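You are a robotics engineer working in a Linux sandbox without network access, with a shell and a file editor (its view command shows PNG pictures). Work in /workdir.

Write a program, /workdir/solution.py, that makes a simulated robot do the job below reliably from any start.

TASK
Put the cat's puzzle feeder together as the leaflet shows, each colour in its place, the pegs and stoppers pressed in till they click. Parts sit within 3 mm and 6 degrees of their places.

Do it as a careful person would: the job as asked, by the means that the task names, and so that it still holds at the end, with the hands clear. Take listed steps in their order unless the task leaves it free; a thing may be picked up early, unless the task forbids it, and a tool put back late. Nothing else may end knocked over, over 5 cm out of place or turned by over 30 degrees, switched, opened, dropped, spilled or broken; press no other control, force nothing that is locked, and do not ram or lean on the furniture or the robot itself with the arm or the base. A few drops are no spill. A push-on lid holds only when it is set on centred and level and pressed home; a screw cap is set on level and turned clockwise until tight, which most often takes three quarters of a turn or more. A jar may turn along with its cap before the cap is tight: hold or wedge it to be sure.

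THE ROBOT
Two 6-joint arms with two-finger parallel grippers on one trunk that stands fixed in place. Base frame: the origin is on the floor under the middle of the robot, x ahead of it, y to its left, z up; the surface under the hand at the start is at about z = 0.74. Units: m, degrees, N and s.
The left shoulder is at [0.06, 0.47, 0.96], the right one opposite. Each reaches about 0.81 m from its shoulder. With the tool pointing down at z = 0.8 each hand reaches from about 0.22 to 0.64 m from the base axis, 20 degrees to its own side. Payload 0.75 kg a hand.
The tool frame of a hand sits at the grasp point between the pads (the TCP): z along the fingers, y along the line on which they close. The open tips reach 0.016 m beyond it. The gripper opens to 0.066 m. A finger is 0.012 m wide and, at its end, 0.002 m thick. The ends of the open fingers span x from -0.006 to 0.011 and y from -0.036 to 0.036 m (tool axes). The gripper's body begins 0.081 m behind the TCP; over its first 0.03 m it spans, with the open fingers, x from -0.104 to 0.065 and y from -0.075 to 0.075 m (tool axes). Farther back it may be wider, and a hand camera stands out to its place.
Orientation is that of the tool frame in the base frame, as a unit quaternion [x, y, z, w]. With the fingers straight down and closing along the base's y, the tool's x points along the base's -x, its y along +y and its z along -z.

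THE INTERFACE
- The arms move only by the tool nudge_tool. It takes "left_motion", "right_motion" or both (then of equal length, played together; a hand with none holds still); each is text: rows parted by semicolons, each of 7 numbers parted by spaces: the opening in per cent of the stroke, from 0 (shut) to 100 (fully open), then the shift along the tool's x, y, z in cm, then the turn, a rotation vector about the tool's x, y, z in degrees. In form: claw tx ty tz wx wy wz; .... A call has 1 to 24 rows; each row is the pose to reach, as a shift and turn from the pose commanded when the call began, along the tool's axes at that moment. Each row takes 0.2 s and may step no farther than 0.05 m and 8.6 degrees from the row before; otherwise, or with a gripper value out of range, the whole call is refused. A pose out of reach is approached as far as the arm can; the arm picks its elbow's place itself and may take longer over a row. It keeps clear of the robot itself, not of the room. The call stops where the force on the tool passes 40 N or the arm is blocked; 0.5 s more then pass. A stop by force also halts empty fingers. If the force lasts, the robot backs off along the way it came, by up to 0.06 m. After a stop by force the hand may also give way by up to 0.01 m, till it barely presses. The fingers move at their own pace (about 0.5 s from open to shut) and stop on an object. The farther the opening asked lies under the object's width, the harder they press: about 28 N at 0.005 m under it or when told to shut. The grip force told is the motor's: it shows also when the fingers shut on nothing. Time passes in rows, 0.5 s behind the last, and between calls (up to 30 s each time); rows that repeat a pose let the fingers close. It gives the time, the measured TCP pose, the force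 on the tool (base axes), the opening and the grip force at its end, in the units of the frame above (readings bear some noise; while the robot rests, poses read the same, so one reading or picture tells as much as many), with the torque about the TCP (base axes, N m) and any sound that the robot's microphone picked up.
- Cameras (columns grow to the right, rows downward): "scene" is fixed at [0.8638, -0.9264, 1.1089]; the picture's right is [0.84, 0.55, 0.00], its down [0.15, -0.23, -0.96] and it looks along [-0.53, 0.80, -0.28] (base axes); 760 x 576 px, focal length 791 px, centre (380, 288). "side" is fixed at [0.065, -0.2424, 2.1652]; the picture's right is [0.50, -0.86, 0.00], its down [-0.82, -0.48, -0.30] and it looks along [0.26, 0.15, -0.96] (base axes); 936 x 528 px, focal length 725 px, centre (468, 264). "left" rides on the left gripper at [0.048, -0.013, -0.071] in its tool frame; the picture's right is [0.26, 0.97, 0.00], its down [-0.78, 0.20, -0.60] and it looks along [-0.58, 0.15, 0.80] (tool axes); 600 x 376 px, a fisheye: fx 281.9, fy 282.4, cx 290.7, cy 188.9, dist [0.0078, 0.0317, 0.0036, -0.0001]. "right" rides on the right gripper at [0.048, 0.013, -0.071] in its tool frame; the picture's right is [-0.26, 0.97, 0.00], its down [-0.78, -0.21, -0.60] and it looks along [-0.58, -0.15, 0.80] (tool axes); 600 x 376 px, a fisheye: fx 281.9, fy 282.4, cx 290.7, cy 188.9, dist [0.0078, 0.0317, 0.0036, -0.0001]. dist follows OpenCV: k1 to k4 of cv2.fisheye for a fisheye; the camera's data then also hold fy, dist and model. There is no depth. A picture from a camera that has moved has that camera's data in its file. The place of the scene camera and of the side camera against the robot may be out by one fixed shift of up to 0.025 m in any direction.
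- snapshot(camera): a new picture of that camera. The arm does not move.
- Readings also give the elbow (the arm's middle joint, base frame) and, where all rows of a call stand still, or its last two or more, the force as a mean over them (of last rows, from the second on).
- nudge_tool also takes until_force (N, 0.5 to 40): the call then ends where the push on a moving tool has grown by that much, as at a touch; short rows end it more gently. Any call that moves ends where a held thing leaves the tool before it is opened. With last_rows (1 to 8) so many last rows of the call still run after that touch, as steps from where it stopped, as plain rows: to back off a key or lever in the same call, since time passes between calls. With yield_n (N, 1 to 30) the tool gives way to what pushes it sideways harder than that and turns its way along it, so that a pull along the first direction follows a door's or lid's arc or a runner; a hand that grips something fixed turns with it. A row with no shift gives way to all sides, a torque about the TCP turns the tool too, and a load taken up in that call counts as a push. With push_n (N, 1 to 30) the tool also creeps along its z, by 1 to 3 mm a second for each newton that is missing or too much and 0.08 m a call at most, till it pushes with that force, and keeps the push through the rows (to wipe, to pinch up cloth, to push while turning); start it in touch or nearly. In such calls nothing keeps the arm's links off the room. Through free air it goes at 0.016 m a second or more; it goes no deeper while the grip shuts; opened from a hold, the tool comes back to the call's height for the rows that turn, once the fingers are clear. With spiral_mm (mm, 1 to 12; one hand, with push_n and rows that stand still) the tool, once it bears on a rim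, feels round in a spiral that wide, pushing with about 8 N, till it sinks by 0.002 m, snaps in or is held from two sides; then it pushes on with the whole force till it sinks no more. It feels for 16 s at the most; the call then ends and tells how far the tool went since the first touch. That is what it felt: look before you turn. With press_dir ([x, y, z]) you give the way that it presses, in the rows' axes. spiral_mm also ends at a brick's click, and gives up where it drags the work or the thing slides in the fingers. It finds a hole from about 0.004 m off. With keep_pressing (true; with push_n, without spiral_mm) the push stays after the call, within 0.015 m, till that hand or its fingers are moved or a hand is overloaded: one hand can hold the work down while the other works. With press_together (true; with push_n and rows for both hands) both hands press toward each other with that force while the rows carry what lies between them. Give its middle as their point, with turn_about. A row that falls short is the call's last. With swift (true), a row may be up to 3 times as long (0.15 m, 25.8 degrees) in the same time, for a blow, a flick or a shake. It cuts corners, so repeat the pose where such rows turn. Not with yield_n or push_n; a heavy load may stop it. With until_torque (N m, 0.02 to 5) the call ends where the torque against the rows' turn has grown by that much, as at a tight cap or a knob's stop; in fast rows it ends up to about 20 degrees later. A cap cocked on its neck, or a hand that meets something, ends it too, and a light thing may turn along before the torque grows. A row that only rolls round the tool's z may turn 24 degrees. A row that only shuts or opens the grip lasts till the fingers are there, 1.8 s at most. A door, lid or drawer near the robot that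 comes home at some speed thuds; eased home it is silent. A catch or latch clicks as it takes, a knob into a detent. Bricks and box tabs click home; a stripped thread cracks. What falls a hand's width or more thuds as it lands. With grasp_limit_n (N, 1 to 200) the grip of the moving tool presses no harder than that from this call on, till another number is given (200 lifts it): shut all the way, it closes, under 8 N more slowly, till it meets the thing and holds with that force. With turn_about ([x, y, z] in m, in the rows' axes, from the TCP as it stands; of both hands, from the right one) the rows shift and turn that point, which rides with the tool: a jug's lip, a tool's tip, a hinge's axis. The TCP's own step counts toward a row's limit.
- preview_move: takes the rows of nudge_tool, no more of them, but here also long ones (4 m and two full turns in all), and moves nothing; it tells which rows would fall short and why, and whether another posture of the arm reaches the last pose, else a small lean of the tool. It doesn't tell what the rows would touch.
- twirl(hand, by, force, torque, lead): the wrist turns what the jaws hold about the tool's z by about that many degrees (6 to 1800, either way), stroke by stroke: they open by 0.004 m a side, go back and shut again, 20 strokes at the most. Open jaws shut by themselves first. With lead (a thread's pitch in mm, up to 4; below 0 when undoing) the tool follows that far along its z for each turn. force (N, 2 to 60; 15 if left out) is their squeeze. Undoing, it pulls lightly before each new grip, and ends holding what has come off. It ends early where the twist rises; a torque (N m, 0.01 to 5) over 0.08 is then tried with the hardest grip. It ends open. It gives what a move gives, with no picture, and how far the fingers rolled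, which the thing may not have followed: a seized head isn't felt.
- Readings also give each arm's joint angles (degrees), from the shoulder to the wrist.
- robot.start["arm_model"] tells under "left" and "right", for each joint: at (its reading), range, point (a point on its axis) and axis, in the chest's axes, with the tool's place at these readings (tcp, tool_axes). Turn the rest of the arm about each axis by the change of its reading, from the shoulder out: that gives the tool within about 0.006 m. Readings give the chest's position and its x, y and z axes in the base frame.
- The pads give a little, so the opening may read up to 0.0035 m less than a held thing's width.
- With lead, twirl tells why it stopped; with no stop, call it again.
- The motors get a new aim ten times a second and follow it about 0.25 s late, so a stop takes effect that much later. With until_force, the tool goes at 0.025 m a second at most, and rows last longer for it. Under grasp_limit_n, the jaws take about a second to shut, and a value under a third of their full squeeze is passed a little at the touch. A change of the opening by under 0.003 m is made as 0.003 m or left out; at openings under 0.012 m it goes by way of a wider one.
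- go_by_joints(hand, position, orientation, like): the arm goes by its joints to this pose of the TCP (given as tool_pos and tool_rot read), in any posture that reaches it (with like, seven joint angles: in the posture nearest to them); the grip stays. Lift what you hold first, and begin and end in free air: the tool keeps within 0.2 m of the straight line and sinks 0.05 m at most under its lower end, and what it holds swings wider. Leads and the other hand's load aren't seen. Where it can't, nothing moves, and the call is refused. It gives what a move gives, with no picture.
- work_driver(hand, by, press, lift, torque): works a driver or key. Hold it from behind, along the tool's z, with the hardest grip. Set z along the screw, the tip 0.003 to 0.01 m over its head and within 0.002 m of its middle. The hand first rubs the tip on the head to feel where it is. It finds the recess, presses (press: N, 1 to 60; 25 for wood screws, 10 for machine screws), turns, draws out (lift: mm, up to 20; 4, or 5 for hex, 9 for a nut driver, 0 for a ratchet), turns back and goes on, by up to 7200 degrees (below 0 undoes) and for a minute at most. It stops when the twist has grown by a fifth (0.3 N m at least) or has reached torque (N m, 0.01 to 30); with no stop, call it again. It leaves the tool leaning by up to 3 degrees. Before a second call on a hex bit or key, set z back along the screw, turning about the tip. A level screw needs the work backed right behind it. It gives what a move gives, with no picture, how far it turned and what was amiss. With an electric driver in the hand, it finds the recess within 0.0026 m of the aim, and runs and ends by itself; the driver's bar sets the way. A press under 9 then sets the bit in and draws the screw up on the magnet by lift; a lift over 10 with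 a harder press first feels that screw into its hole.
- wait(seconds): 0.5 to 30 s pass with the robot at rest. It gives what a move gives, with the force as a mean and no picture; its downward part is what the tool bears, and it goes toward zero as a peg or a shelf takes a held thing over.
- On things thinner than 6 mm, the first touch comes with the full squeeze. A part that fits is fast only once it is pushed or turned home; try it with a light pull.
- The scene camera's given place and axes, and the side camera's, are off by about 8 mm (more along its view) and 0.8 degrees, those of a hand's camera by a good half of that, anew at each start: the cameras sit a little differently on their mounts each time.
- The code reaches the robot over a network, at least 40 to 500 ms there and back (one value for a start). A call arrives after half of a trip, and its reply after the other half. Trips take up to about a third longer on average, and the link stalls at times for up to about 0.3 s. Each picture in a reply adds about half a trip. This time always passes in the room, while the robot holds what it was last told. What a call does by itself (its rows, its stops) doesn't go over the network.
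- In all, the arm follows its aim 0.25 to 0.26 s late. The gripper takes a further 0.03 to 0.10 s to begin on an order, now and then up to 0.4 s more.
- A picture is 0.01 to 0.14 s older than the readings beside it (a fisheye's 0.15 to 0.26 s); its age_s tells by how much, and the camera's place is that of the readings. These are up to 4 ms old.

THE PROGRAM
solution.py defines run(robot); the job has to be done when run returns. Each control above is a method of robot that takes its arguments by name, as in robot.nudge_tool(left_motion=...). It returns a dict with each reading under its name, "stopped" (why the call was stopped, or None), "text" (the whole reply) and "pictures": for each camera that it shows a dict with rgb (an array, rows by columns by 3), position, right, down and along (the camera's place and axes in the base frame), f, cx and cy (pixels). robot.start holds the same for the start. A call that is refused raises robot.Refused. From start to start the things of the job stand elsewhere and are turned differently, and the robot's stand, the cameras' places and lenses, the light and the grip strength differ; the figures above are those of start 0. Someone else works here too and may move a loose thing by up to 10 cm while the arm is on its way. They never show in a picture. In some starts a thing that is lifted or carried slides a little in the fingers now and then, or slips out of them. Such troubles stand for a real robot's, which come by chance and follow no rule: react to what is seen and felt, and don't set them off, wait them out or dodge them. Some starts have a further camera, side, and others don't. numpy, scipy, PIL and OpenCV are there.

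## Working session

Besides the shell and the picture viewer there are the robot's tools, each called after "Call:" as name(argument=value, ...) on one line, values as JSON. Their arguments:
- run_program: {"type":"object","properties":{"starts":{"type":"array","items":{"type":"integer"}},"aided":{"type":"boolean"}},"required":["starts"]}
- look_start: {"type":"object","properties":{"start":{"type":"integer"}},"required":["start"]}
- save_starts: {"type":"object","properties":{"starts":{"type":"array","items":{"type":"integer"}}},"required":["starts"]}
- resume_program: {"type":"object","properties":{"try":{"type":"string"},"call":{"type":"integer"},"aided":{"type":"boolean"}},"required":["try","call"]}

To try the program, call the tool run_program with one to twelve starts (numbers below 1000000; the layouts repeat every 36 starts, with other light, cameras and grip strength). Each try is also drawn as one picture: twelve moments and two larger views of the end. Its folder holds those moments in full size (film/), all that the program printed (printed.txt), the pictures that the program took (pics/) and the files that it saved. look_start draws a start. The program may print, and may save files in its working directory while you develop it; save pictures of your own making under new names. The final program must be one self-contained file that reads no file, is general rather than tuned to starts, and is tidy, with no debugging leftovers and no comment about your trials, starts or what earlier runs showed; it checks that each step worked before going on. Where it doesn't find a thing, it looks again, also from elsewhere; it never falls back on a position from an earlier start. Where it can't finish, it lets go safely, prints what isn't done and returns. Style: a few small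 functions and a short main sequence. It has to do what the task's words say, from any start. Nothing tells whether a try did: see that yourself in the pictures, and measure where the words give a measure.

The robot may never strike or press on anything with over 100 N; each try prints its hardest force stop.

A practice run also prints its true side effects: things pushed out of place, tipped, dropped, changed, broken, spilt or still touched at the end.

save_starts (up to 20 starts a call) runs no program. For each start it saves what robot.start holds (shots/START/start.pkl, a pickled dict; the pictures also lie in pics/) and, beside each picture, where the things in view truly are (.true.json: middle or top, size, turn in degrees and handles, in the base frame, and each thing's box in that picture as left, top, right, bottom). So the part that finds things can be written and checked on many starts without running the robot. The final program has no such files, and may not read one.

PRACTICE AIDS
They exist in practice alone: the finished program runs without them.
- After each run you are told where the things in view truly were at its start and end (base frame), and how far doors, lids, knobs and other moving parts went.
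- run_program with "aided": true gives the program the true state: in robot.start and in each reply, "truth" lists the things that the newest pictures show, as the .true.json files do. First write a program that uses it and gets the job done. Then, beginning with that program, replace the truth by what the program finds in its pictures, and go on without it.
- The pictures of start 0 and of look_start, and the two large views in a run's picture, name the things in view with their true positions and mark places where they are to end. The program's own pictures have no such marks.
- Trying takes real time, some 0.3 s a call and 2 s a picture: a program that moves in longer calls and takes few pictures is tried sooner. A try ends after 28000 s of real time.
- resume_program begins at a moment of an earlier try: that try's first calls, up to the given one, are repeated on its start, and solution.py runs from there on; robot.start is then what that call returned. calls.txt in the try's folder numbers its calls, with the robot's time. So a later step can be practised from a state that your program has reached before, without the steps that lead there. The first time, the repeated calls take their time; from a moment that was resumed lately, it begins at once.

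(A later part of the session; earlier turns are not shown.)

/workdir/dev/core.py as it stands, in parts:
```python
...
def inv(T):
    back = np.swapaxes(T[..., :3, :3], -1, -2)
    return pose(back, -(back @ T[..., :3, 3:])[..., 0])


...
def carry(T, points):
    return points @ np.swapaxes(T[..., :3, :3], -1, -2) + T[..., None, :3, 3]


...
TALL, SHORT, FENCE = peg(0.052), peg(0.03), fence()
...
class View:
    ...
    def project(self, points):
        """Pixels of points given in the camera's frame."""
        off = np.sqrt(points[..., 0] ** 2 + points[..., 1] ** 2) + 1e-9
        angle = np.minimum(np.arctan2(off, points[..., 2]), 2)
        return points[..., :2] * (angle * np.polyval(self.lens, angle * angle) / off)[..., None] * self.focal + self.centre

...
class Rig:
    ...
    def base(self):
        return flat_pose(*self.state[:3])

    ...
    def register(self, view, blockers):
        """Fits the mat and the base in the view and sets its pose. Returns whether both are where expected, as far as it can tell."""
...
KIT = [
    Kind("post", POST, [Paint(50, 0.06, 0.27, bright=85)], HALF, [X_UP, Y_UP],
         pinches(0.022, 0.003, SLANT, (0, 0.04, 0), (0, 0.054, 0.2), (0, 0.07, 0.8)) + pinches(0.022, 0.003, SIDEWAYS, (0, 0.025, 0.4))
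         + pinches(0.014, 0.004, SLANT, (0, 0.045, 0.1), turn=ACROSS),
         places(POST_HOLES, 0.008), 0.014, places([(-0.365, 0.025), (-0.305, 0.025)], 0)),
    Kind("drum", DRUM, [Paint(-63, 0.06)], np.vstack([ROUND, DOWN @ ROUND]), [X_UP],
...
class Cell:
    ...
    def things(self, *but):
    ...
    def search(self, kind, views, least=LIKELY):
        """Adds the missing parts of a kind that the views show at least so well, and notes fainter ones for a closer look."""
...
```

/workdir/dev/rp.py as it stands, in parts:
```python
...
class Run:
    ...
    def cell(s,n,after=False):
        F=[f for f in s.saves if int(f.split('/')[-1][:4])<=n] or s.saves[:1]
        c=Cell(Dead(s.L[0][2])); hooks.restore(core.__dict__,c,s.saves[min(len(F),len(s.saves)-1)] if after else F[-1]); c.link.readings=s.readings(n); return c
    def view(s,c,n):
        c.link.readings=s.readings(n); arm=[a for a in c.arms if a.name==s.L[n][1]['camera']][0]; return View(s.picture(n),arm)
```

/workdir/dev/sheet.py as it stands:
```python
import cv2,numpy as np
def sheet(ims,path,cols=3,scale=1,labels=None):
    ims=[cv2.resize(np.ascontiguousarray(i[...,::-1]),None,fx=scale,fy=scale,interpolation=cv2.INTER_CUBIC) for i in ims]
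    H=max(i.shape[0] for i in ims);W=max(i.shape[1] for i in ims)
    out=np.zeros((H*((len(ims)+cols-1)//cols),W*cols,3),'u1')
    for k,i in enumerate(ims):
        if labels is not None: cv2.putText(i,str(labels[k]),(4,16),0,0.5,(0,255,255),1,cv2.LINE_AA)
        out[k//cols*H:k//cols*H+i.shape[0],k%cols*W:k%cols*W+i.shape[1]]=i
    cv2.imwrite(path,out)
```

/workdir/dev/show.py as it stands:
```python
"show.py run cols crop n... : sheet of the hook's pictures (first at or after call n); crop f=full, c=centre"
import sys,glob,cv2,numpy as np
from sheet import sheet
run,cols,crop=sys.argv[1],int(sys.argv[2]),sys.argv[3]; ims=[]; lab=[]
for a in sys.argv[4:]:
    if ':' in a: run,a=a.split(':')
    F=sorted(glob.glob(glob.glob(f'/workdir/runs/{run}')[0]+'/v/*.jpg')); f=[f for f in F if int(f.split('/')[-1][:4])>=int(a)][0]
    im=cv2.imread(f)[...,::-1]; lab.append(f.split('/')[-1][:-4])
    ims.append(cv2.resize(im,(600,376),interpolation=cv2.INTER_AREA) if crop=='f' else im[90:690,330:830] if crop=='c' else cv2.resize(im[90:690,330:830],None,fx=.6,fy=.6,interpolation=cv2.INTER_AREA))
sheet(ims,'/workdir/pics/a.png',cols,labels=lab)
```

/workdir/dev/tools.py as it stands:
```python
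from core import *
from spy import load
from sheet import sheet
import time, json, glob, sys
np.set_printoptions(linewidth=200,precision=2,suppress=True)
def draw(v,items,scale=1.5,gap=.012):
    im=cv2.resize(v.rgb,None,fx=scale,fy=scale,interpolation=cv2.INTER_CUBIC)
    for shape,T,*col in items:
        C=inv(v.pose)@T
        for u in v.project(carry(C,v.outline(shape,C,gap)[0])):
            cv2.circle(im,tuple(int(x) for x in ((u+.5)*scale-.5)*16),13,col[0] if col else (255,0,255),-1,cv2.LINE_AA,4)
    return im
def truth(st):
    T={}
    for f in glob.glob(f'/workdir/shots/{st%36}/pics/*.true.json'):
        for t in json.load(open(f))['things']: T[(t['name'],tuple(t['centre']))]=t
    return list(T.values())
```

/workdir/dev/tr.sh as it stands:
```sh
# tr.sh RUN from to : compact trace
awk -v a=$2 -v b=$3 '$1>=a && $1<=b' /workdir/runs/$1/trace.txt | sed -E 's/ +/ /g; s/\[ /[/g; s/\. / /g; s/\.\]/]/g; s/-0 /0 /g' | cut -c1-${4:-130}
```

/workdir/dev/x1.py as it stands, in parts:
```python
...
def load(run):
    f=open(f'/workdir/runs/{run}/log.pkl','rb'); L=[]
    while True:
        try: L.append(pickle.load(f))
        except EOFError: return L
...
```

View /workdir/pics/a.png

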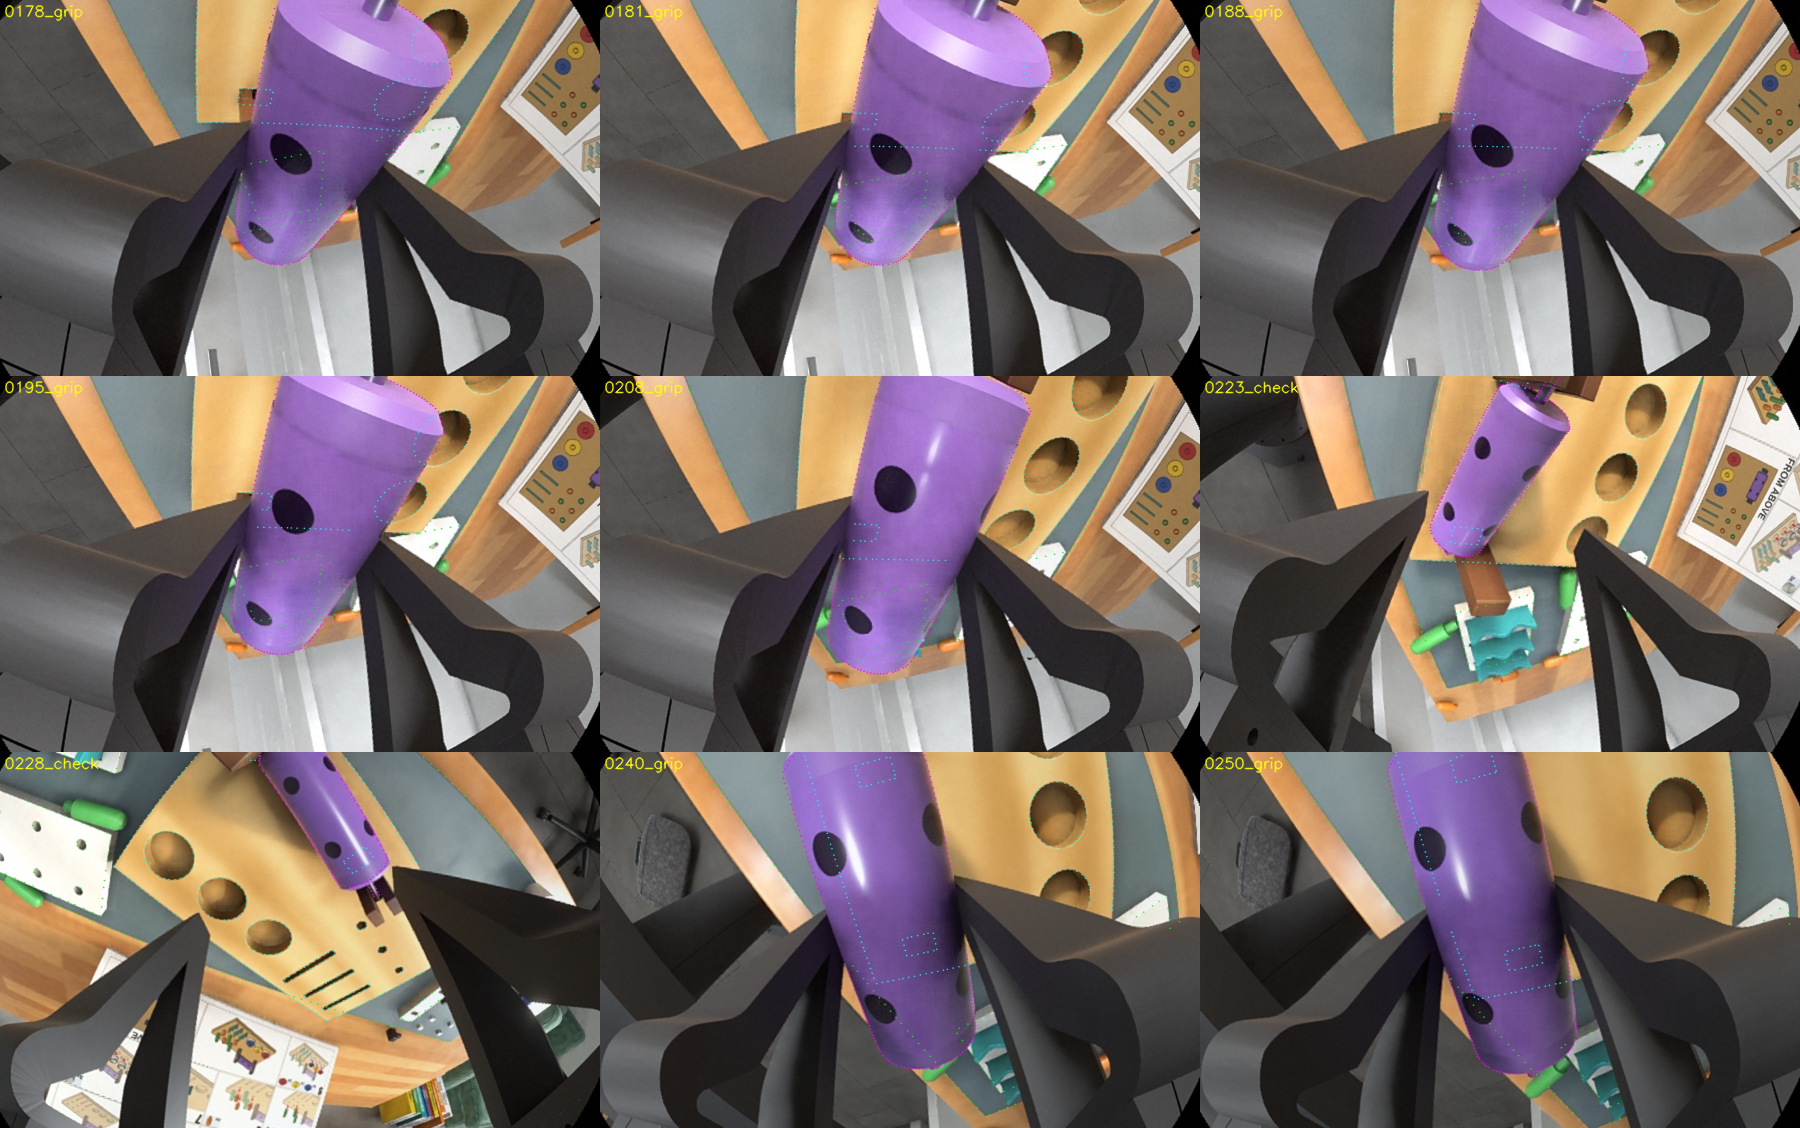

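```bash
cd /workdir/dev; cat > d12.py <<'E'
from rp import *
import re
for d in sorted(glob.glob('/workdir/runs/0[12]*_*')):
    name=d.split('/')[-1]
    if name[:3]<'019': continue
    L=open(d+'/trace.txt').read().split('\n'); i=[k for k,l in enumerate(L) if '===== drum' in l]
    if not i: continue
    j=([k for k,l in enumerate(L) if 'DONE drum' in l]+[len(L)])[0]
    f=[f for f in sorted(glob.glob(d+'/v/*.pkl')) if int(f.split('/')[-1][:4])>=int(L[i[0]][:4])][0]; yaw=pickle.load(open(f,'rb'))['rig']['state'][2]
    u,v=np.array([np.cos(yaw),np.sin(yaw),0]),np.array([-np.sin(yaw),np.cos(yaw),0]); out=[]; k=0; goal=False; arm=''
    for l in L[i[0]:j]:
        if ' plan ' in l: arm=re.findall('(left|right)',l)[-1][0]
        if ' place ' in l: goal='GOAL' in l; out.append(arm+(re.search(r'lean (\S+)',l)[1] if goal else '(spot)'))
        if ' grip ' in l:
            k=0; g=np.array(re.search(r'\[(.*?)\]',l)[1].split(),float)
            if abs(g[4])>1.5 and goal: out.append('r%.0f'%g[4])
        if ' at [' in l and goal:
            k+=1; a,b=[np.array(x.split(),float) for x in re.findall(r'\[(.*?)\]',l)[:2]]
            if k==2: out.append('[u%.1f v%.1f y%.1f z%.0f]'%(a@u,a@v,b[2],a[2]))
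        if 'let_go' in l: goal=False
    print(name[-3:],' '.join(out)[:230])
E
python d12.py
```

```text
292 l30 [u-0.4 v-0.3 y0.1 z-7]
294 l24 [u-1.2 v-0.6 y0.1 z-7] l29 [u-2.2 v-1.8 y-0.1 z-14]
295 l30 [u-1.1 v0.4 y0.0 z-7]
297 l20 [u-0.8 v0.3 y0.1 z-7] l19 [u-0.3 v-0.4 y0.1 z-8] l19 [u0.4 v-0.4 y0.1 z-6]
298 l34 [u-0.2 v-0.2 y0.1 z-9]
299 l25 [u-0.8 v-0.6 y-0.1 z-8]
300 l30 [u-1.0 v0.1 y-0.2 z-7]
301 l32 [u-2.1 v-0.8 y0.0 z-11] r30 [u0.2 v-0.6 y0.3 z-7]
302 l30 [u-0.8 v-0.3 y0.2 z-6] r29 [u1.4 v0.2 y-0.0 z-8]
305 l20 [u-1.0 v-0.4 y0.1 z-8]
306 l20 [u-0.4 v-0.0 y-0.1 z-6]
307 l23 [u-0.6 v-0.7 y-0.4 z-7]
309 l30 [u-1.3 v0.5 y0.4 z-7] l26 [u-0.9 v0.1 y0.0 z-7] l30 r-4 [u-0.8 v0.5 y0.1 z-6] l18 [u-0.4 v-0.2 y0.3 z-6]
311 l29 [u-1.1 v-1.2 y-0.5 z-8]
313 l25 [u-1.1 v-0.0 y0.2 z-8] l30 [u-1.7 v-0.8 y-0.1 z-10]
314 l30 [u-1.2 v0.3 y-0.1 z-6]
315 l25 [u-0.2 v-1.0 y-0.1 z-7]
317 l30 [u-1.5 v0.5 y0.3 z-7]
319 l20 [u-0.5 v-1.4 y-0.4 z-8] l27 [u-1.0 v-0.5 y-0.1 z-8]
338 l30 [u-0.7 v-1.3 y0.2 z-9]
325 l19 [u1.2 v0.2 y-0.0 z-8] r10 [u-0.9 v-0.0 y-0.1 z-6]
329 l(spot) r10 [u-0.4 v0.3 y0.1 z-6]
339 l34 [u-0.1 v1.3 y-0.2 z-7]
344 l(spot) r10 [u-0.1 v-0.2 y-0.2 z-6]
348 l18 [u-0.4 v-0.7 y-0.1 z-7]
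352 r20 l(spot) r20 [u1.0 v-0.4 y-0.0 z-6]
356 l20 [u-1.2 v-0.8 y-0.0 z-8]
357 l33 [u-0.4 v-1.0 y0.0 z-8] r26 [u1.5 v-0.8 y0.4 z-9]
358 l23 [u-0.9 v0.3 y0.1 z-7]
359 l25 [u0.6 v-1.2 y0.2 z-8]
360 l25 r-2 l23 [u-0.9 v-0.9 y-0.1 z-8]
362 l30 [u-1.7 v0.3 y0.0 z-8]
363 l20 [u-0.7 v-0.2 y-0.1 z-6]
368 l30 [u-1.0 v-0.7 y-0.1 z-8] l25 [u-1.4 v-0.4 y0.2 z-8]
374 l24 [u-0.7 v-0.9 y-0.0 z-8]
375 l24 [u0.8 v0.5 y0.1 z-8]
376 l29 [u-0.6 v-0.8 y-0.1 z-9]
382 l42 [u1.4 v0.5 y0.1 z-9]
390 l25 [u-0.9 v-1.0 y0.2 z-8]
397 l20 [u0.2 v-0.9 y-0.1 z-3] [u0.6 v-0.3 y0.0 z-6]
398 l30
401 l(spot) r8 [u0.0 v-0.1 y0.0 z-7]
410 l23 [u-0.8 v-0.8 y0.1 z-9] r30 [u0.9 v-0.4 y-0.0 z-8]
411 l25 [u-1.3 v-1.8 y0.1 z-0] r-3 [u-0.4 v-1.9 y0.1 z-3] r-5 [u-0.8 v-1.5 y-0.1 z-8] r-13 [u15.6 v22.3 y-1.2 z-8] r-12 [u1.4 v-0.8 y-0.0 z-2] r-4 [u1.5 v-1.1 y-0.0 z-1] r-4 [u1.2 v0.4 y0.1 z-4] r-12 [u1.7 v-0.3 y-0.1 z-2] r-11 [u1.4 
412 l30 [u-0.8 v-0.6 y0.1 z-8]
416 l(spot) r20 [u0.5 v-0.2 y-0.2 z-7]
418 l42 [u0.9 v0.3 y-0.1 z-8]
424 r10 [u-0.9 v-0.8 y-0.0 z2] [u-1.1 v-1.0 y-0.1 z2] [u-1.3 v-2.4 y0.0 z2] [u-1.9 v-2.2 y-0.1 z2] [u-2.0 v-2.6 y0.0 z2] [u-3.2 v-0.7 y0.1 z2] [u-0.8 v-2.7 y-0.0 z1] [u-1.5 v-2.8 y-0.2 z2] r(spot) r20 [u-2.3 v-2.4 y0.1 z2] [u-3.0 v-2.
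431 l-33 [u1.9 v-1.4 y0.3 z-10]
```

```bash
cd /workdir/dev; export OMP_NUM_THREADS=1 OPENBLAS_NUM_THREADS=1; grep -n "===== drum" ../runs/023_start424/trace.txt; n=$(grep "===== drum" ../runs/023_start424/trace.txt | cut -c1-4); sh tr.sh 023_start424 $n $((n+125)) 150; ls ../runs/023_start424/v | sed -n 20,60p | tr '\n' ' '
```

```text
84: 273 ===== drum [-75.  60.  72.]
 273 recheck 0.57 [1.3 1.5]
 273 DONE post 64
 273 ===== drum [-75 60 72]
 273 plan drum [-195.8 -111.7 19.3] up [1 -0.1 0 ] right w38 o46 lean 25 c0.0 doubt 0.0 (False,)
 275 recheck 0.75 [2.5 1.2]
 280 closed w36.4 miss [0 0.9 0.6 -0.1 -0.1 0 ]
 282 grip 89/164 w36.4 [-0.2 0.1 1 0.3 -1.1 -0.1] slid 0.11 reg 85/102
 282 place GOAL [104.8 58.7 72 ] cost 0.3 rest 0.0 lean 10 q [35 39 77 -5 55 44]
 284 grip 136/163 w36.4 [0.4 0 -0.3 0 0 0 ] slid 0.02 reg 240/251
 286 at [0.6 -0.6 8.2] [-0.2 0.1 -0.2] F [1 -1 4]
 287 grip 138/162 w36.4 [0 0 0 0 0 -0] slid -0.00 reg 225/229
 289 at [0.5 -0.6 2.7] [0 0 -0.2] F [2 0 4]
 291 at [-0.7 1 2.1] [0.5 0.3 0 ] F [-6 -4 11]
 293 at [0 -1.7 7.2] [-0.6 0 -0.1] F [0 0 -6]
 294 grip 144/163 w36.4 [0 0 0 0 0.2 0 ] slid -0.06 reg 222/224
 296 at [-1 -0.6 2.7] [-0.2 0.3 0 ] F [3 2 4]
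 298 at [-0.9 1.2 1.9] [0.5 0.1 -0.1] F [-5 -4 9]
 300 at [0.6 -1.4 7.7] [-0.3 0.1 0 ] F [0 0 -6]
 301 grip 136/163 w36.4 [0 0 0 0 0.1 0 ] slid -0.00 reg 224/230
 303 at [-0.2 -1 2.5] [-0.1 0.2 0.1] F [2 1 4]
 305 at [-2.3 1.5 1.6] [0.6 0.6 0 ] F [2 0 10]
 307 at [0.6 -1.4 7 ] [-0.3 -0.2 0 ] F [0 0 -7]
 308 grip 139/164 w36.4 [0 0 0 0 0.1 0 ] slid 0.01 reg 224/230
 310 at [-0.3 -0.1 2.3] [0.1 -0.1 -0.2] F [2 0 3]
 312 at [-2 2.1 2.1] [0.7 0.4 -0.1] F [2 2 10]
 312 seek
 313 TEXT the right tool went since the first touch: [-0.0004, -0.0078, 0.0002]
 315 at [4 1.1 2.4] [0.5 0.9 -0.3] F [4 4 -0]
 317 at [0.2 -1.9 7.7] [-0.3 -0.3 -0.1] F [-12 -9 -0]
 318 grip 136/164 w36.4 [0 0 -0.1 0 0 0 ] slid 0.03 reg 227/231
 320 at [-0.4 -0.9 2.5] [-0.1 -0.1 0 ] F [-1 0 3]
 322 at [-2.4 2.2 2 ] [0.5 0.4 0 ] F [0 0 10]
 324 at [0.9 -0.2 8.8] [-0.2 -0.2 0 ] F [4 2 -5]
 325 grip 129/164 w36.4 [0 0 0 0 0 0] slid 0.05 reg 226/232
 327 at [0.8 0.1 3.4] [0 0 0.1] F [2 2 4]
 329 at [-0.5 3.2 1.7] [0.7 0.4 0.1] F [2 2 11]
 329 seek
 330 TEXT the right tool went since the first touch: [-0.0004, -0.0007, -0.0002]
 332 at [0.4 2.7 2.2] [0.4 0.3 0.1] F [2 0 -1]
 334 at [0.8 -0.4 8.7] [-0.1 0 0.1] F [-1 -2 -6]
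 335 grip 125/163 w36.4 [-0.1 0 -0.1 0 -0.2 0 ] slid 0.07 reg 230/231
 337 at [-1.2 -0.8 3.1] [0.1 0 0 ] F [0 -2 2]
 339 at [-2.6 1 1.4] [0.6 0.4 0 ] F [-1 -1 9]
 341 at [-0.5 -1 8.4] [-0.1 0.1 0.1] F [0 1 -6]
 342 grip 135/164 w36.4 [0.1 0 0 0 -0.1 0 ] slid 0.03 reg 220/230
 344 at [0.8 -1.2 2.6] [-0.1 -0.1 0 ] F [-6 -4 2]
 346 at [-2.7 1.7 1.7] [0.6 0.6 -0.2] F [-1 -2 10]
 346 seek
 347 TEXT the right tool went since the first touch: [-0.0002, -0.0015, -0.0002]
 349 at [-1.1 1.7 2 ] [0.4 0.5 0.2] F [3 1 -0]
 349 TROUBLE the drum won't go in
 349 recover
 351 grip 128/164 w36.4 [0.1 0 -0.4 0 0.1 0 ] slid 0.11 reg 245/249
 351 place spot [520 170 7.1] cost 0.2 rest 4.0 lean 10 q [-14 51 66 5 54 -14]
 353 look [0 0] [0 0] base moved [0 0 0]
 353 grip 138/161 w36.4 [0 0.1 0.1 0.1 0 -0.1] slid 0.01 reg 0/0
 355 at [0 -1.1 7.3] [-0.3 -0.2 -0.4] F [-12 4 3]
 357 at [0.1 0.8 -0.3] [0.2 0 0.1] F [-1 1 4]
 359 at [0.3 0.9 -0.1] [0.2 -0.1 0.2] F [-2 1 0]
 359 let_go w36.4
 362 look [0 0] [0 0] base moved [0 0 0]
 362 recheck 0.84 [1.5 0.2]
 362 plan drum [519.3 171.4 7.1] up [1 0.3 0 ] right w38 o54 lean 20 c0.0 doubt 0.4 (False,)
 364 look [0 0] [0 0] base moved [0 0 0]
 364 recheck 0.88 [0.6 0.1]
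 369 closed w36.4 miss [-0.4 0.8 0.2 -0.2 -0.1 -0.1]
 371 look [0 0] [0 0] base moved [0 0 0]
 371 grip 116/162 w36.4 [-0.6 0.2 0.4 0.2 -0.2 0 ] slid 0.09 reg 0/0
 371 place GOAL [105.4 58.7 72 ] cost 0.5 rest 0.0 lean 20 q [38 35 86 -18 43 56]
 373 grip 112/165 w36.4 [0 -0.1 0 0 0.3 0.2] slid 0.03 reg 239/248
 375 at [-0.1 -0.3 9.3] [-0.2 0.3 0.2] F [3 1 3]
 376 grip 128/165 w36.4 [0 0 0 0 0 0] slid 0.02 reg 235/248
 378 at [0.3 0.6 3 ] [0 0.1 0 ] F [1 1 3]
 380 at [-2.2 2.5 1.7] [0.7 0.6 0.1] F [-2 -2 10]
 382 at [-0.4 -1.2 7.3] [-0.1 0.2 -0.2] F [0 0 -7]
 383 grip 129/163 w36.4 [0 0 0 0 0.3 0 ] slid 0.01 reg 230/244
 385 at [-0.5 -0.5 2.6] [-0.2 0.1 0 ] F [0 1 3]
 387 at [-2.6 3.2 2 ] [0.8 0.7 0 ] F [2 1 10]
 389 at [-0.7 -1.4 7.7] [-0.4 0.1 0.1] F [-2 0 -6]
 390 grip 129/162 w36.4 [0 0 0 0 0.1 -0.1] slid 0.00 reg 231/245
 392 at [-0.2 -0.7 2.9] [-0.2 0.1 0 ] F [1 -1 3]
 394 at [-2.4 2.3 1.6] [0.7 0.5 0.3] F [0 1 9]
 396 at [0.3 -1.2 7.9] [-0.4 0 -0.2] F [0 1 -7]
 397 grip 129/163 w36.4 [0 0 0 0 0.1 0 ] slid 0.01 reg 234/247
0212_check.jpg 0219_grip.jpg 0222_grip.jpg 0231_check.jpg 0231_plan.pkl 0235_check.jpg 0240_check.jpg 0249_grip.jpg 0252_grip.jpg 0255_grip.jpg 0262_grip.jpg 0273_check.jpg 0273_plan.pkl 0275_check.jpg 0282_grip.jpg 0284_grip.jpg 0287_grip.jpg 0294_grip.jpg 0301_grip.jpg 0308_grip.jpg 0318_grip.jpg 0325_grip.jpg 0335_grip.jpg 0342_grip.jpg 0351_grip.jpg 0353_grip.jpg 0362_check.jpg 0362_plan.pkl 0364_check.jpg 0371_grip.jpg 0373_grip.jpg 0376_grip.jpg 0383_grip.jpg 0390_grip.jpg 0397_grip.jpg 0407_grip.jpg 0414_grip.jpg 0424_grip.jpg 0431_grip.jpg 0440_grip.jpg 0442_grip.jpg 
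```

```bash
cd /workdir/dev; export OMP_NUM_THREADS=1 OPENBLAS_NUM_THREADS=1; sh tr.sh 023_start424 60 273 130 | cut -c1-130; python show.py 023_start424 3 f 212 255 273 284 287 373
```

```text
 61 survey 4 po72 fe78 fe75 fe72 dr70 re81 ye77 bl78 ta85 ta84 ta80 sh86 sh82 sh79 we71 po68 we68 we68 st68 missing ['stopper'] hi
 86 survey 16 po72 fe78 fe75 fe72 dr70 re81 ye77 bl78 ta85 ta84 ta80 sh86 sh82 sh79 we71 po68 we68 we68 st68 missing ['stopper'] h
 90 survey 18 po72 fe78 fe75 fe72 dr70 re81 ye77 bl78 ta85 ta84 ta80 sh86 sh82 sh79 we71 po68 we68 we68 st68 missing ['stopper'] h
 111 survey 28 po72 fe78 fe75 fe72 dr70 re81 ye77 bl78 ta85 ta84 ta80 sh86 sh82 sh79 we71 po68 we68 we68 st68 missing ['stopper'] 
 115 survey 30 po72 fe78 fe75 fe72 dr70 re81 ye77 bl78 ta85 ta84 ta80 sh86 sh82 sh79 we71 po68 we68 we68 st68 missing ['stopper'] 
 118 look [29 0] [47 0] base moved [0 0 0]
 120 look [0 0] [0 0] base moved [0 0 0]
 141 survey 41 po72 fe78 fe75 fe72 dr70 re81 ye77 bl78 ta85 ta84 ta80 sh86 sh82 sh79 we71 po68 we68 we68 st68 missing ['stopper'] 
 145 survey 41 po72 fe78 fe75 fe72 dr70 re81 ye77 bl78 ta85 ta84 ta80 sh86 sh82 sh79 we71 po68 we68 we68 st68 missing ['stopper'] 
 145 ===== post [-135 60 8]
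 145 plan post [-304.2 24.3 42.8] up [0 0 1] left w14 o30 lean 50 c0.1 doubt 0.0 (False,)
 148 recheck 0.66 [2.4 2.9]
 153 closed w12.9 miss [-0.2 -0.2 0.6 0.1 0.2 -0.3]
 155 grip 16/122 w12.9 [-2.8 0 3.6 0 -2 0.2] slid 0.72 reg 106/130
 155 place spot [80.1 20.1 32.9] cost 1.0 rest 3.7 lean -42 q [59 57 58 -22 25 -149]
 158 grip 103/115 w12.9 [0.1 0.1 -0.1 0.2 0 0.1] slid 0.01 reg 280/294
 160 at [-0.8 -0.6 5.8] [-0.2 0.4 -0.1] F [-5 8 5]
 162 at [-0.5 0.9 0.2] [0.2 -0.1 0.2] F [-1 2 5]
 164 at [0.2 0.6 0.7] [0.3 -0.2 0.2] F [4 -5 -0]
 164 let_go w12.9
 167 recheck 0.82 [1.1 179.1]
 167 plan post [50.7 -10 32.1] up [-0.1 1 0 ] right w14 o30 lean 41 c0.1 doubt 0.0 (False,)
 171 recheck 0.29 [1.6 5 ]
 176 recheck 0.52 [1.3 5 ]
 183 closed w12.9 miss [1.3 0.4 1.2 0 0.5 0 ]
 185 grip 63/143 w12.9 [-0.1 -0.1 -0.1 0.1 0 0 ] slid 0.15 reg 255/292
 185 place GOAL [109.6 118.6 8 ] cost 0.7 rest 0.0 lean -51 q [15 48 78 62 53 72]
 188 grip 73/142 w12.9 [0.3 0 0.3 0.1 0 -0.2] slid 0.11 reg 271/287
 190 at [1.3 -0.4 6.7] [0.2 -0.3 0.2] F [-13 -3 4]
 191 grip 78/144 w12.9 [0 0 0 -0.1 -0.1 -0.1] slid -0.02 reg 281/290
 193 at [-0.1 -0.6 0.9] [-0.2 0 0.2] F [-10 -2 4]
 195 at [-1.2 1.1 0.6] [0.3 0.6 0.1] F [-2 -2 9]
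 197 at [0.9 -0.7 6.4] [-0.3 -0.2 0.1] F [14 3 -7]
 198 grip 77/144 w12.9 [0 0 0 0 0 0] slid -0.00 reg 285/293
 200 at [0.4 -0.1 2.5] [0.1 0 0 ] F [-3 -2 3]
 202 at [0.4 0.4 -6.2] [0.2 -0.3 -0.1] F [-12 -3 4]
 204 at [0.2 0.8 -13.2] [0.2 0 0.2] F [-12 -4 6]
 206 at [0.1 0.7 -13.1] [0.2 0 0.3] F [4 1 0]
 206 let_go w12.9
 209 recheck 0.59 [0.2 1.1]
 209 DONE post 64
 209 ===== post [-15 60 8]
 209 plan post [-364.2 25.3 40.9] up [0 0 1] left w14 o30 lean 50 c0.1 doubt 0.0 (False,)
 212 recheck 0.65 [2 4.8]
 217 closed w12.9 miss [-0.7 -0.5 0.4 0 -0.1 -0.4]
 219 grip 61/127 w12.9 [-3.6 0.1 1.1 0.1 -6.4 0.2] slid 0.42 reg 101/116
 219 place spot [80.1 20.1 32.9] cost 2.0 rest 3.8 lean -46 q [59 57 62 -32 19 -138]
 222 grip 114/119 w12.9 [0.1 0 -0.1 0.1 0.2 0.1] slid 0.00 reg 303/314
 224 at [-0.8 -0.6 6.4] [-0.1 0.3 0.3] F [-5 9 4]
 226 at [-0.3 0.1 -0.2] [0 0.1 0.2] F [-6 11 6]
 228 at [0.2 -0.2 -0.2] [0 0 0.1] F [3 -6 -2]
 228 let_go w12.9
 231 recheck 0.85 [1.5 179.5]
 231 plan post [50.9 -10.3 31.8] up [-0.1 1 0 ] right w14 o30 lean 36 c0.1 doubt 0.0 (False,)
 235 recheck 0.36 [3 5.5]
 240 recheck 0.67 [1.6 5.1]
 247 closed w12.9 miss [0.5 -0.6 -0.7 0.2 0.2 -0.3]
 249 grip 69/143 w12.9 [-1.5 -0.1 0.1 0.4 0.1 -0.2] slid 0.12 reg 247/277
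 249 place GOAL [100.2 -1.3 8 ] cost 2.2 rest 0.0 lean -55 q [20 35 111 85 47 46]
 252 grip 92/145 w12.9 [0.6 0 0.3 -0.1 -0.4 -0.4] slid -0.03 reg 284/296
 254 at [0.4 1.3 9.5] [0.5 -0.2 0 ] F [0 2 3]
 255 grip 89/145 w12.9 [-0.7 0.1 0.2 0.3 0.6 0.2] slid 0.06 reg 313/317
 257 at [1.2 0.9 2.7] [0.1 -0.2 -0.1] F [-8 -4 4]
 259 at [0.2 2.2 -1.7] [0.6 0.1 -0.3] F [-9 -6 10]
 261 at [1.3 0.5 7.1] [-0.1 -0.4 0 ] F [6 2 -7]
 262 grip 87/145 w12.9 [0 0 0 0.1 -0.1 0 ] slid 0.04 reg 312/316
 264 at [0.4 0.3 2.7] [0 -0.2 -0.1] F [1 1 4]
 266 at [0.4 0.4 -5.5] [0.1 -0.1 0.1] F [-8 -3 5]
 268 at [0.3 0.4 -14.8] [0 -0.1 -0.1] F [-8 -3 6]
 270 at [0.3 0.5 -14.9] [0.2 -0.1 -0.2] F [-2 0 1]
 270 let_go w12.9
 273 recheck 0.57 [1.3 1.5]
 273 DONE post 64
 273 ===== drum [-75 60 72]
 273 plan drum [-195.8 -111.7 19.3] up [1 -0.1 0 ] right w38 o46 lean 25 c0.0 doubt 0.0 (False,)
```

View /workdir/pics/a.png

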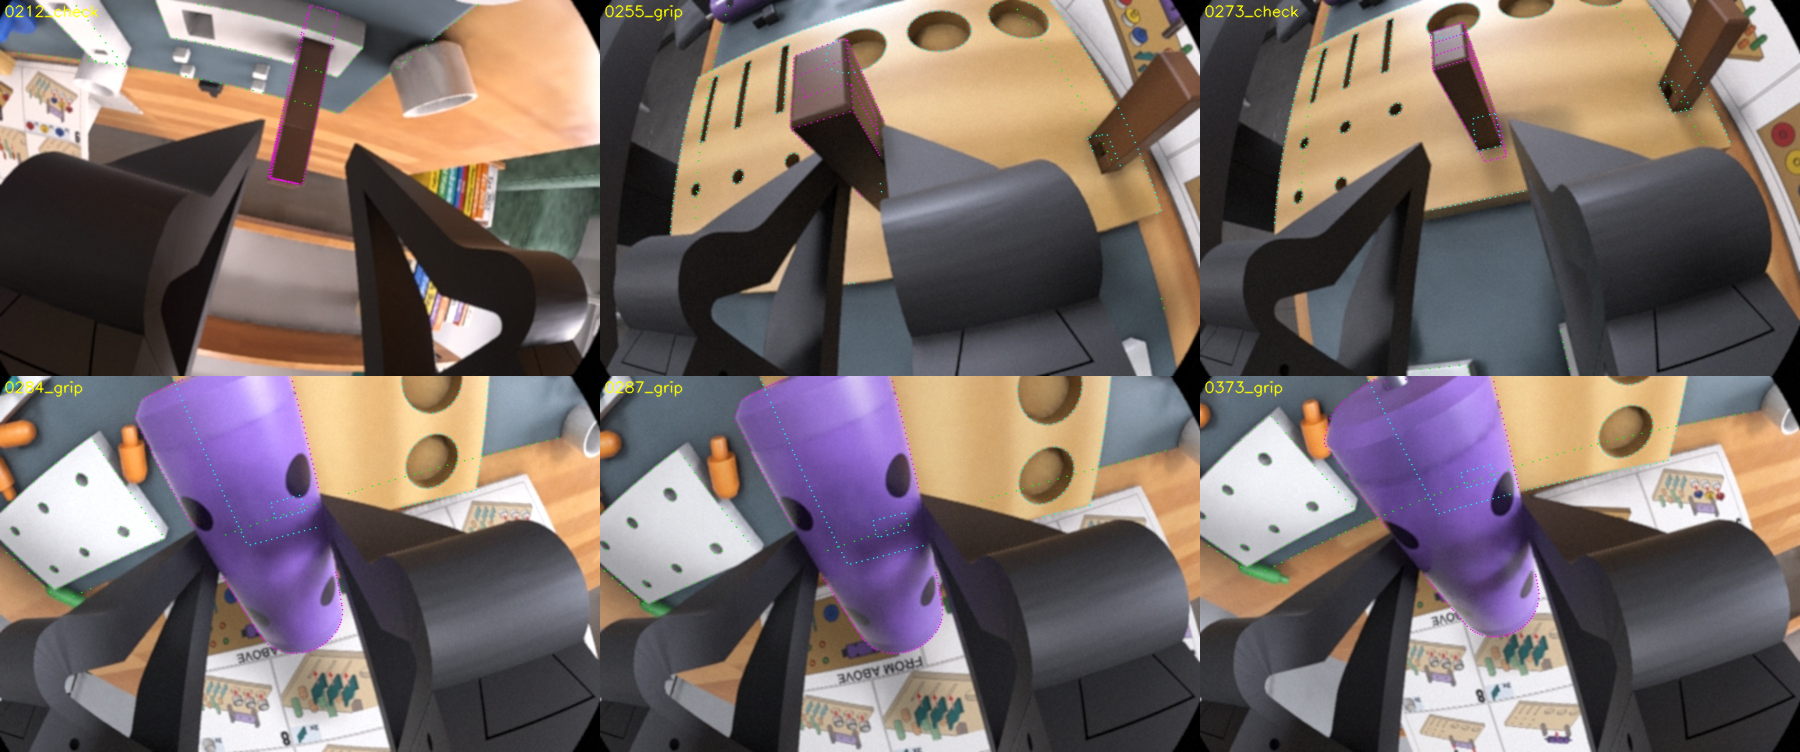

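```bash
cd /workdir/dev; grep -h "recheck.* 1[67][0-9]\." ../runs/019*/trace.txt ../runs/02*/trace.txt | wc -l; grep "recheck.* 1[67][0-9]\." ../runs/019*/trace.txt ../runs/02*/trace.txt | cut -c9-20,31- | tr -s ' ' | tr '\n' ';'; echo; for s in 418 431; do grep "===== fence\|INSPECT\|END" ../runs/023_start$s/trace.txt; done
```

```text
11
019_start292: 208 recheck 0.74 [ 11.1 177.9];019_start292: 210 recheck 0.69 [ 5.4 174.1];020_start338: 54 recheck 0.61 [ 13. 166.];021_start348: 44 recheck 0.69 [ 11.4 168. ];022_start363: 207 recheck 0.71 [ 4. 173.4];022_start395: 307 recheck 0.42 [ 20.8 169.4];022_start395: 637 recheck 0.84 [ 4. 178.6];022_start395: 642 recheck 0.62 [ 4.9 178.6];023_start411: 102 recheck 0.59 [ 11.3 163. ];023_start424: 167 recheck 0.82 [ 1.1 179.1];023_start424: 231 recheck 0.85 [ 1.5 179.5];
 530 ===== fence [ 94. -52.   8.]
 556 ===== fence [132. -52.   8.]
 599 ===== fence [ 56. -52.   8.]
 866 INSPECT
 879 END po po dr st st ta ta ta sh sh sh fe fe fe we we we re ye bl ok | calls 879 troubles 2 real 2773 cpu 185 MB 270
 470 ===== fence [ 56. -52.   8.]
 508 ===== fence [ 94. -52.   8.]
 547 ===== fence [132. -52.   8.]
 724 INSPECT
 730 END po po dr st st ta ta ta sh sh sh fe fe fe we we we re ye bl ok | calls 730 troubles 2 real 2517 cpu 121 MB 274
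```

```bash
cd /workdir/dev; sh tr.sh 023_start418 556 600 150; sh tr.sh 023_start418 866 879; echo; sh tr.sh 023_start431 547 590 150;  sh tr.sh 023_start431 724 730; sh tr.sh 023_start411 96 104
```

```text
 556 recheck 0.59 [0.4 1.2]
 556 DONE fence 26
 556 ===== fence [132 -52 8]
 556 plan fence [290.4 -84.8 19.5] up [0 0 1] right w6 o22 lean -35 c1.2 > left w6 o22 lean 38 c1.2 doubt 0.0 (False,)
 559 recheck 0.73 [1 0.1]
 564 closed w4.7 miss [-0.5 0.4 0.5 -0.1 0 -0.1]
 566 grip 100/116 w4.7 [-0.2 0 0 0.3 0 -0.1] slid 0.01 reg 239/247
 568 grip 103/117 w4.7 [0.1 0 0.1 -0.1 -0.1 0 ] slid 0.03 reg 198/200
 570 passed 101/127 [0.5 0.6 0.5 0.7 0.2 0.1]
 575 closed w4.7 miss [0.6 0.9 0.6 -0.1 0.1 -0.2]
 575 let_go w4.7
 579 grip 44/86 w4.7 [-0.6 -0.1 7.1 0 -5.6 0.1] slid 0.28 reg 103/114
 579 place GOAL [-81.8 80.7 8 ] cost 1.0 rest 0.0 lean 19 q [49 57 49 -14 59 45]
 581 grip 69/83 w4.7 [-0.1 -0.2 0 0.1 -0.1 0.1] slid -0.06 reg 314/316
 583 at [-2.3 -1.7 3.9] [-0.4 0.5 0.2] F [-7 9 2]
 584 grip 72/83 w4.7 [0.1 0 0 0.3 0 -0.3] slid 0.01 reg 227/229
 586 at [-0.7 -0.7 2.1] [-0.3 0.1 -0.1] F [-13 15 1]
 588 at [0 -0.3 -6.1] [0 -0.1 -0.1] F [2 -1 2]
 590 at [0.4 1.9 -7.9] [0.5 -0.1 0.3] F [-8 8 8]
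 592 at [0.6 2.7 -7.9] [0.6 -0.3 0.2] F [-3 2 8]
 594 at [0.7 2.6 -8.1] [0.3 -0.4 -0.1] F [4 -4 7]
 596 at [0.9 3.3 -7.5] [0.4 -0.5 -0.1] F [9 -9 -0]
 596 let_go w4.7
 599 recheck 0.59 [1.3 0.2]
 599 DONE fence 43
 599 ===== fence [56 -52 8]
 599 plan fence [244.5 -84.7 19.4] up [0 0 1] right w6 o22 lean -15 c0.0 doubt 0.0 (False,)
 866 recheck 0.90 [1.3 0 ]
 866 DONE blue cover 50
 866 INSPECT
 868 recheck 0.72 [0.1 0.3]
 868 recheck 0.70 [4.2 10.5]
 874 recheck 0.62 [2.6 6.8]
 874 recheck 0.75 [1 0]
 877 recheck 0.83 [0.8 0 ]
 877 recheck 0.85 [0.8 0 ]
 877 recheck 0.87 [0.8 0 ]
 877 recover
 879 END po po dr st st ta ta ta sh sh sh fe fe fe we we we re ye bl ok | calls 879 troubles 2 real 2773 cpu 185 MB 270

 547 recheck 0.69 [1.1 0.6]
 547 DONE fence 39
 547 ===== fence [132 -52 8]
 547 plan fence [244.4 -84.5 19.6] up [0 0 1] right w6 o22 lean -25 c1.2 doubt 0.0 (False,)
 550 recheck 0.66 [1.3 0.5]
 555 closed w4.9 miss [-0.6 -0.4 0.4 -0.2 -0.2 0 ]
 557 grip 85/105 w4.9 [0 0.1 0.1 -0.2 0 0.2] slid -0.02 reg 158/168
 557 place GOAL [-130.5 -131.4 8 ] cost 2.6 rest 0.0 lean -25 q [61 62 42 12 54 145]
 559 grip 94/105 w4.9 [0 -0.1 0 0.1 -0.1 0.1] slid 0.00 reg 225/226
 561 at [0.5 0 8.6] [0.2 -0.1 0.1] F [0 -1 3]
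 562 grip 76/105 w4.9 [0 0.1 0 -1 0.1 -0.1] slid -0.00 reg 154/156
 564 at [0.6 -1.5 1.2] [-0.2 -0.2 0.1] F [-7 -11 2]
 566 at [-0.2 0.8 -3.1] [-0.2 0.1 0.1] F [-9 -14 6]
 568 at [-1.2 1.5 -8.3] [0.2 0.5 0 ] F [1 1 8]
 570 at [-2.2 1 -10.5] [0.3 0.3 0 ] F [2 2 5]
 572 at [-0.4 0.2 -13.4] [0.1 0 0 ] F [2 5 6]
 574 at [0.2 0.3 -13.5] [0.1 -0.1 0 ] F [-3 -6 -1]
 574 let_go w4.9
 577 recheck 0.72 [1.2 1.5]
 577 DONE fence 30
 577 ===== well [-125 -54 8]
 577 plan well [-430.2 60.1 12.2] up [0.5 0 0.9] left w44 o60 lean 2 c0.0 doubt 0.0 (False,)
 581 recheck 0.85 [2.2 1.3]
 586 closed w42.9 miss [0.9 0.1 0.3 0.1 0.1 0.1]
 588 grip 142/182 w42.9 [0.1 0 0.2 0 -0.1 0 ] slid 0.00 reg 179/230
 588 place GOAL [-129.4 125.4 8 ] cost 0.9 rest 0.0 lean -30 q [36 54 61 -27 43 -131]
 590 grip 140/182 w42.9 [-0.1 0 0.2 0 -0.1 0 ] slid -0.04 reg 196/218
 724 recheck 0.88 [0.9 0 ]
 724 DONE blue cover 23
 724 INSPECT
 726 recheck 0.83 [1.4 2.2]
 726 recheck 0.75 [1.2 2.5]
 726 recheck 0.74 [1.4 1.9]
 728 recheck 0.84 [1.2 0 ]
 728 recheck 0.86 [1.4 0 ]
 728 recheck 0.56 [0.7 0 ]
 728 recover
 730 END po po dr st st ta ta ta sh sh sh fe fe fe we we we re ye bl ok | calls 730 troubles 2 real 2517 cpu 121 MB 274
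 97 at [3.4 1.1 10 ] [0.9 -0.7 0.1] F [-4 7 14]
 99 at [3.6 0.8 10.2] [0.8 -0.7 0.1] F [-1 3 0]
 99 let_go w12.9
 102 recheck 0.59 [11.3 163 ]
 102 plan post [-20 -123.1 19.9] up [0 1 0.3] right w14 o30 lean 17 c0.1 doubt 0.0 (False,)
```

```bash
cd /workdir/dev; export OMP_NUM_THREADS=1 OPENBLAS_NUM_THREADS=1; ls ../runs/023_start418/v | grep -E "^0(59|86|87)"; ls ../runs/023_start431/v | grep -E "^0(57|72)"; cat > d13.py <<'E'
from rp import *
ims=[];lab=[]
for name,ns in (('023_start418',(599,868,871,874)),('023_start431',(577,726))):
    R=Run(name)
    for n in ns:
        n=[k for k in R.snaps if k<=n][-1]; c=R.cell(n,True); v=R.view(c,n); c.rig.register(v,c.things()); T=c.rig.base@KIT[5].goals[2]
        im=draw(v,[(FENCE,T)],3,.012); u=v.project(carry(inv(v.pose)@T,FENCE.middle[None]))[0]; ims.append(cv2.getRectSubPix(im,(600,500),tuple(u*3))); lab.append('%s %d'%(name[-3:],n))
sheet(ims,'/workdir/pics/a.png',3,labels=lab)
E
python d13.py
```

```text
0599_check.jpg
0599_plan.pkl
0866_check.jpg
0868_check.jpg
0874_check.jpg
0877_check.jpg
0879_end.pkl
0577_check.jpg
0577_plan.pkl
0724_check.jpg
0726_check.jpg
0728_check.jpg
```

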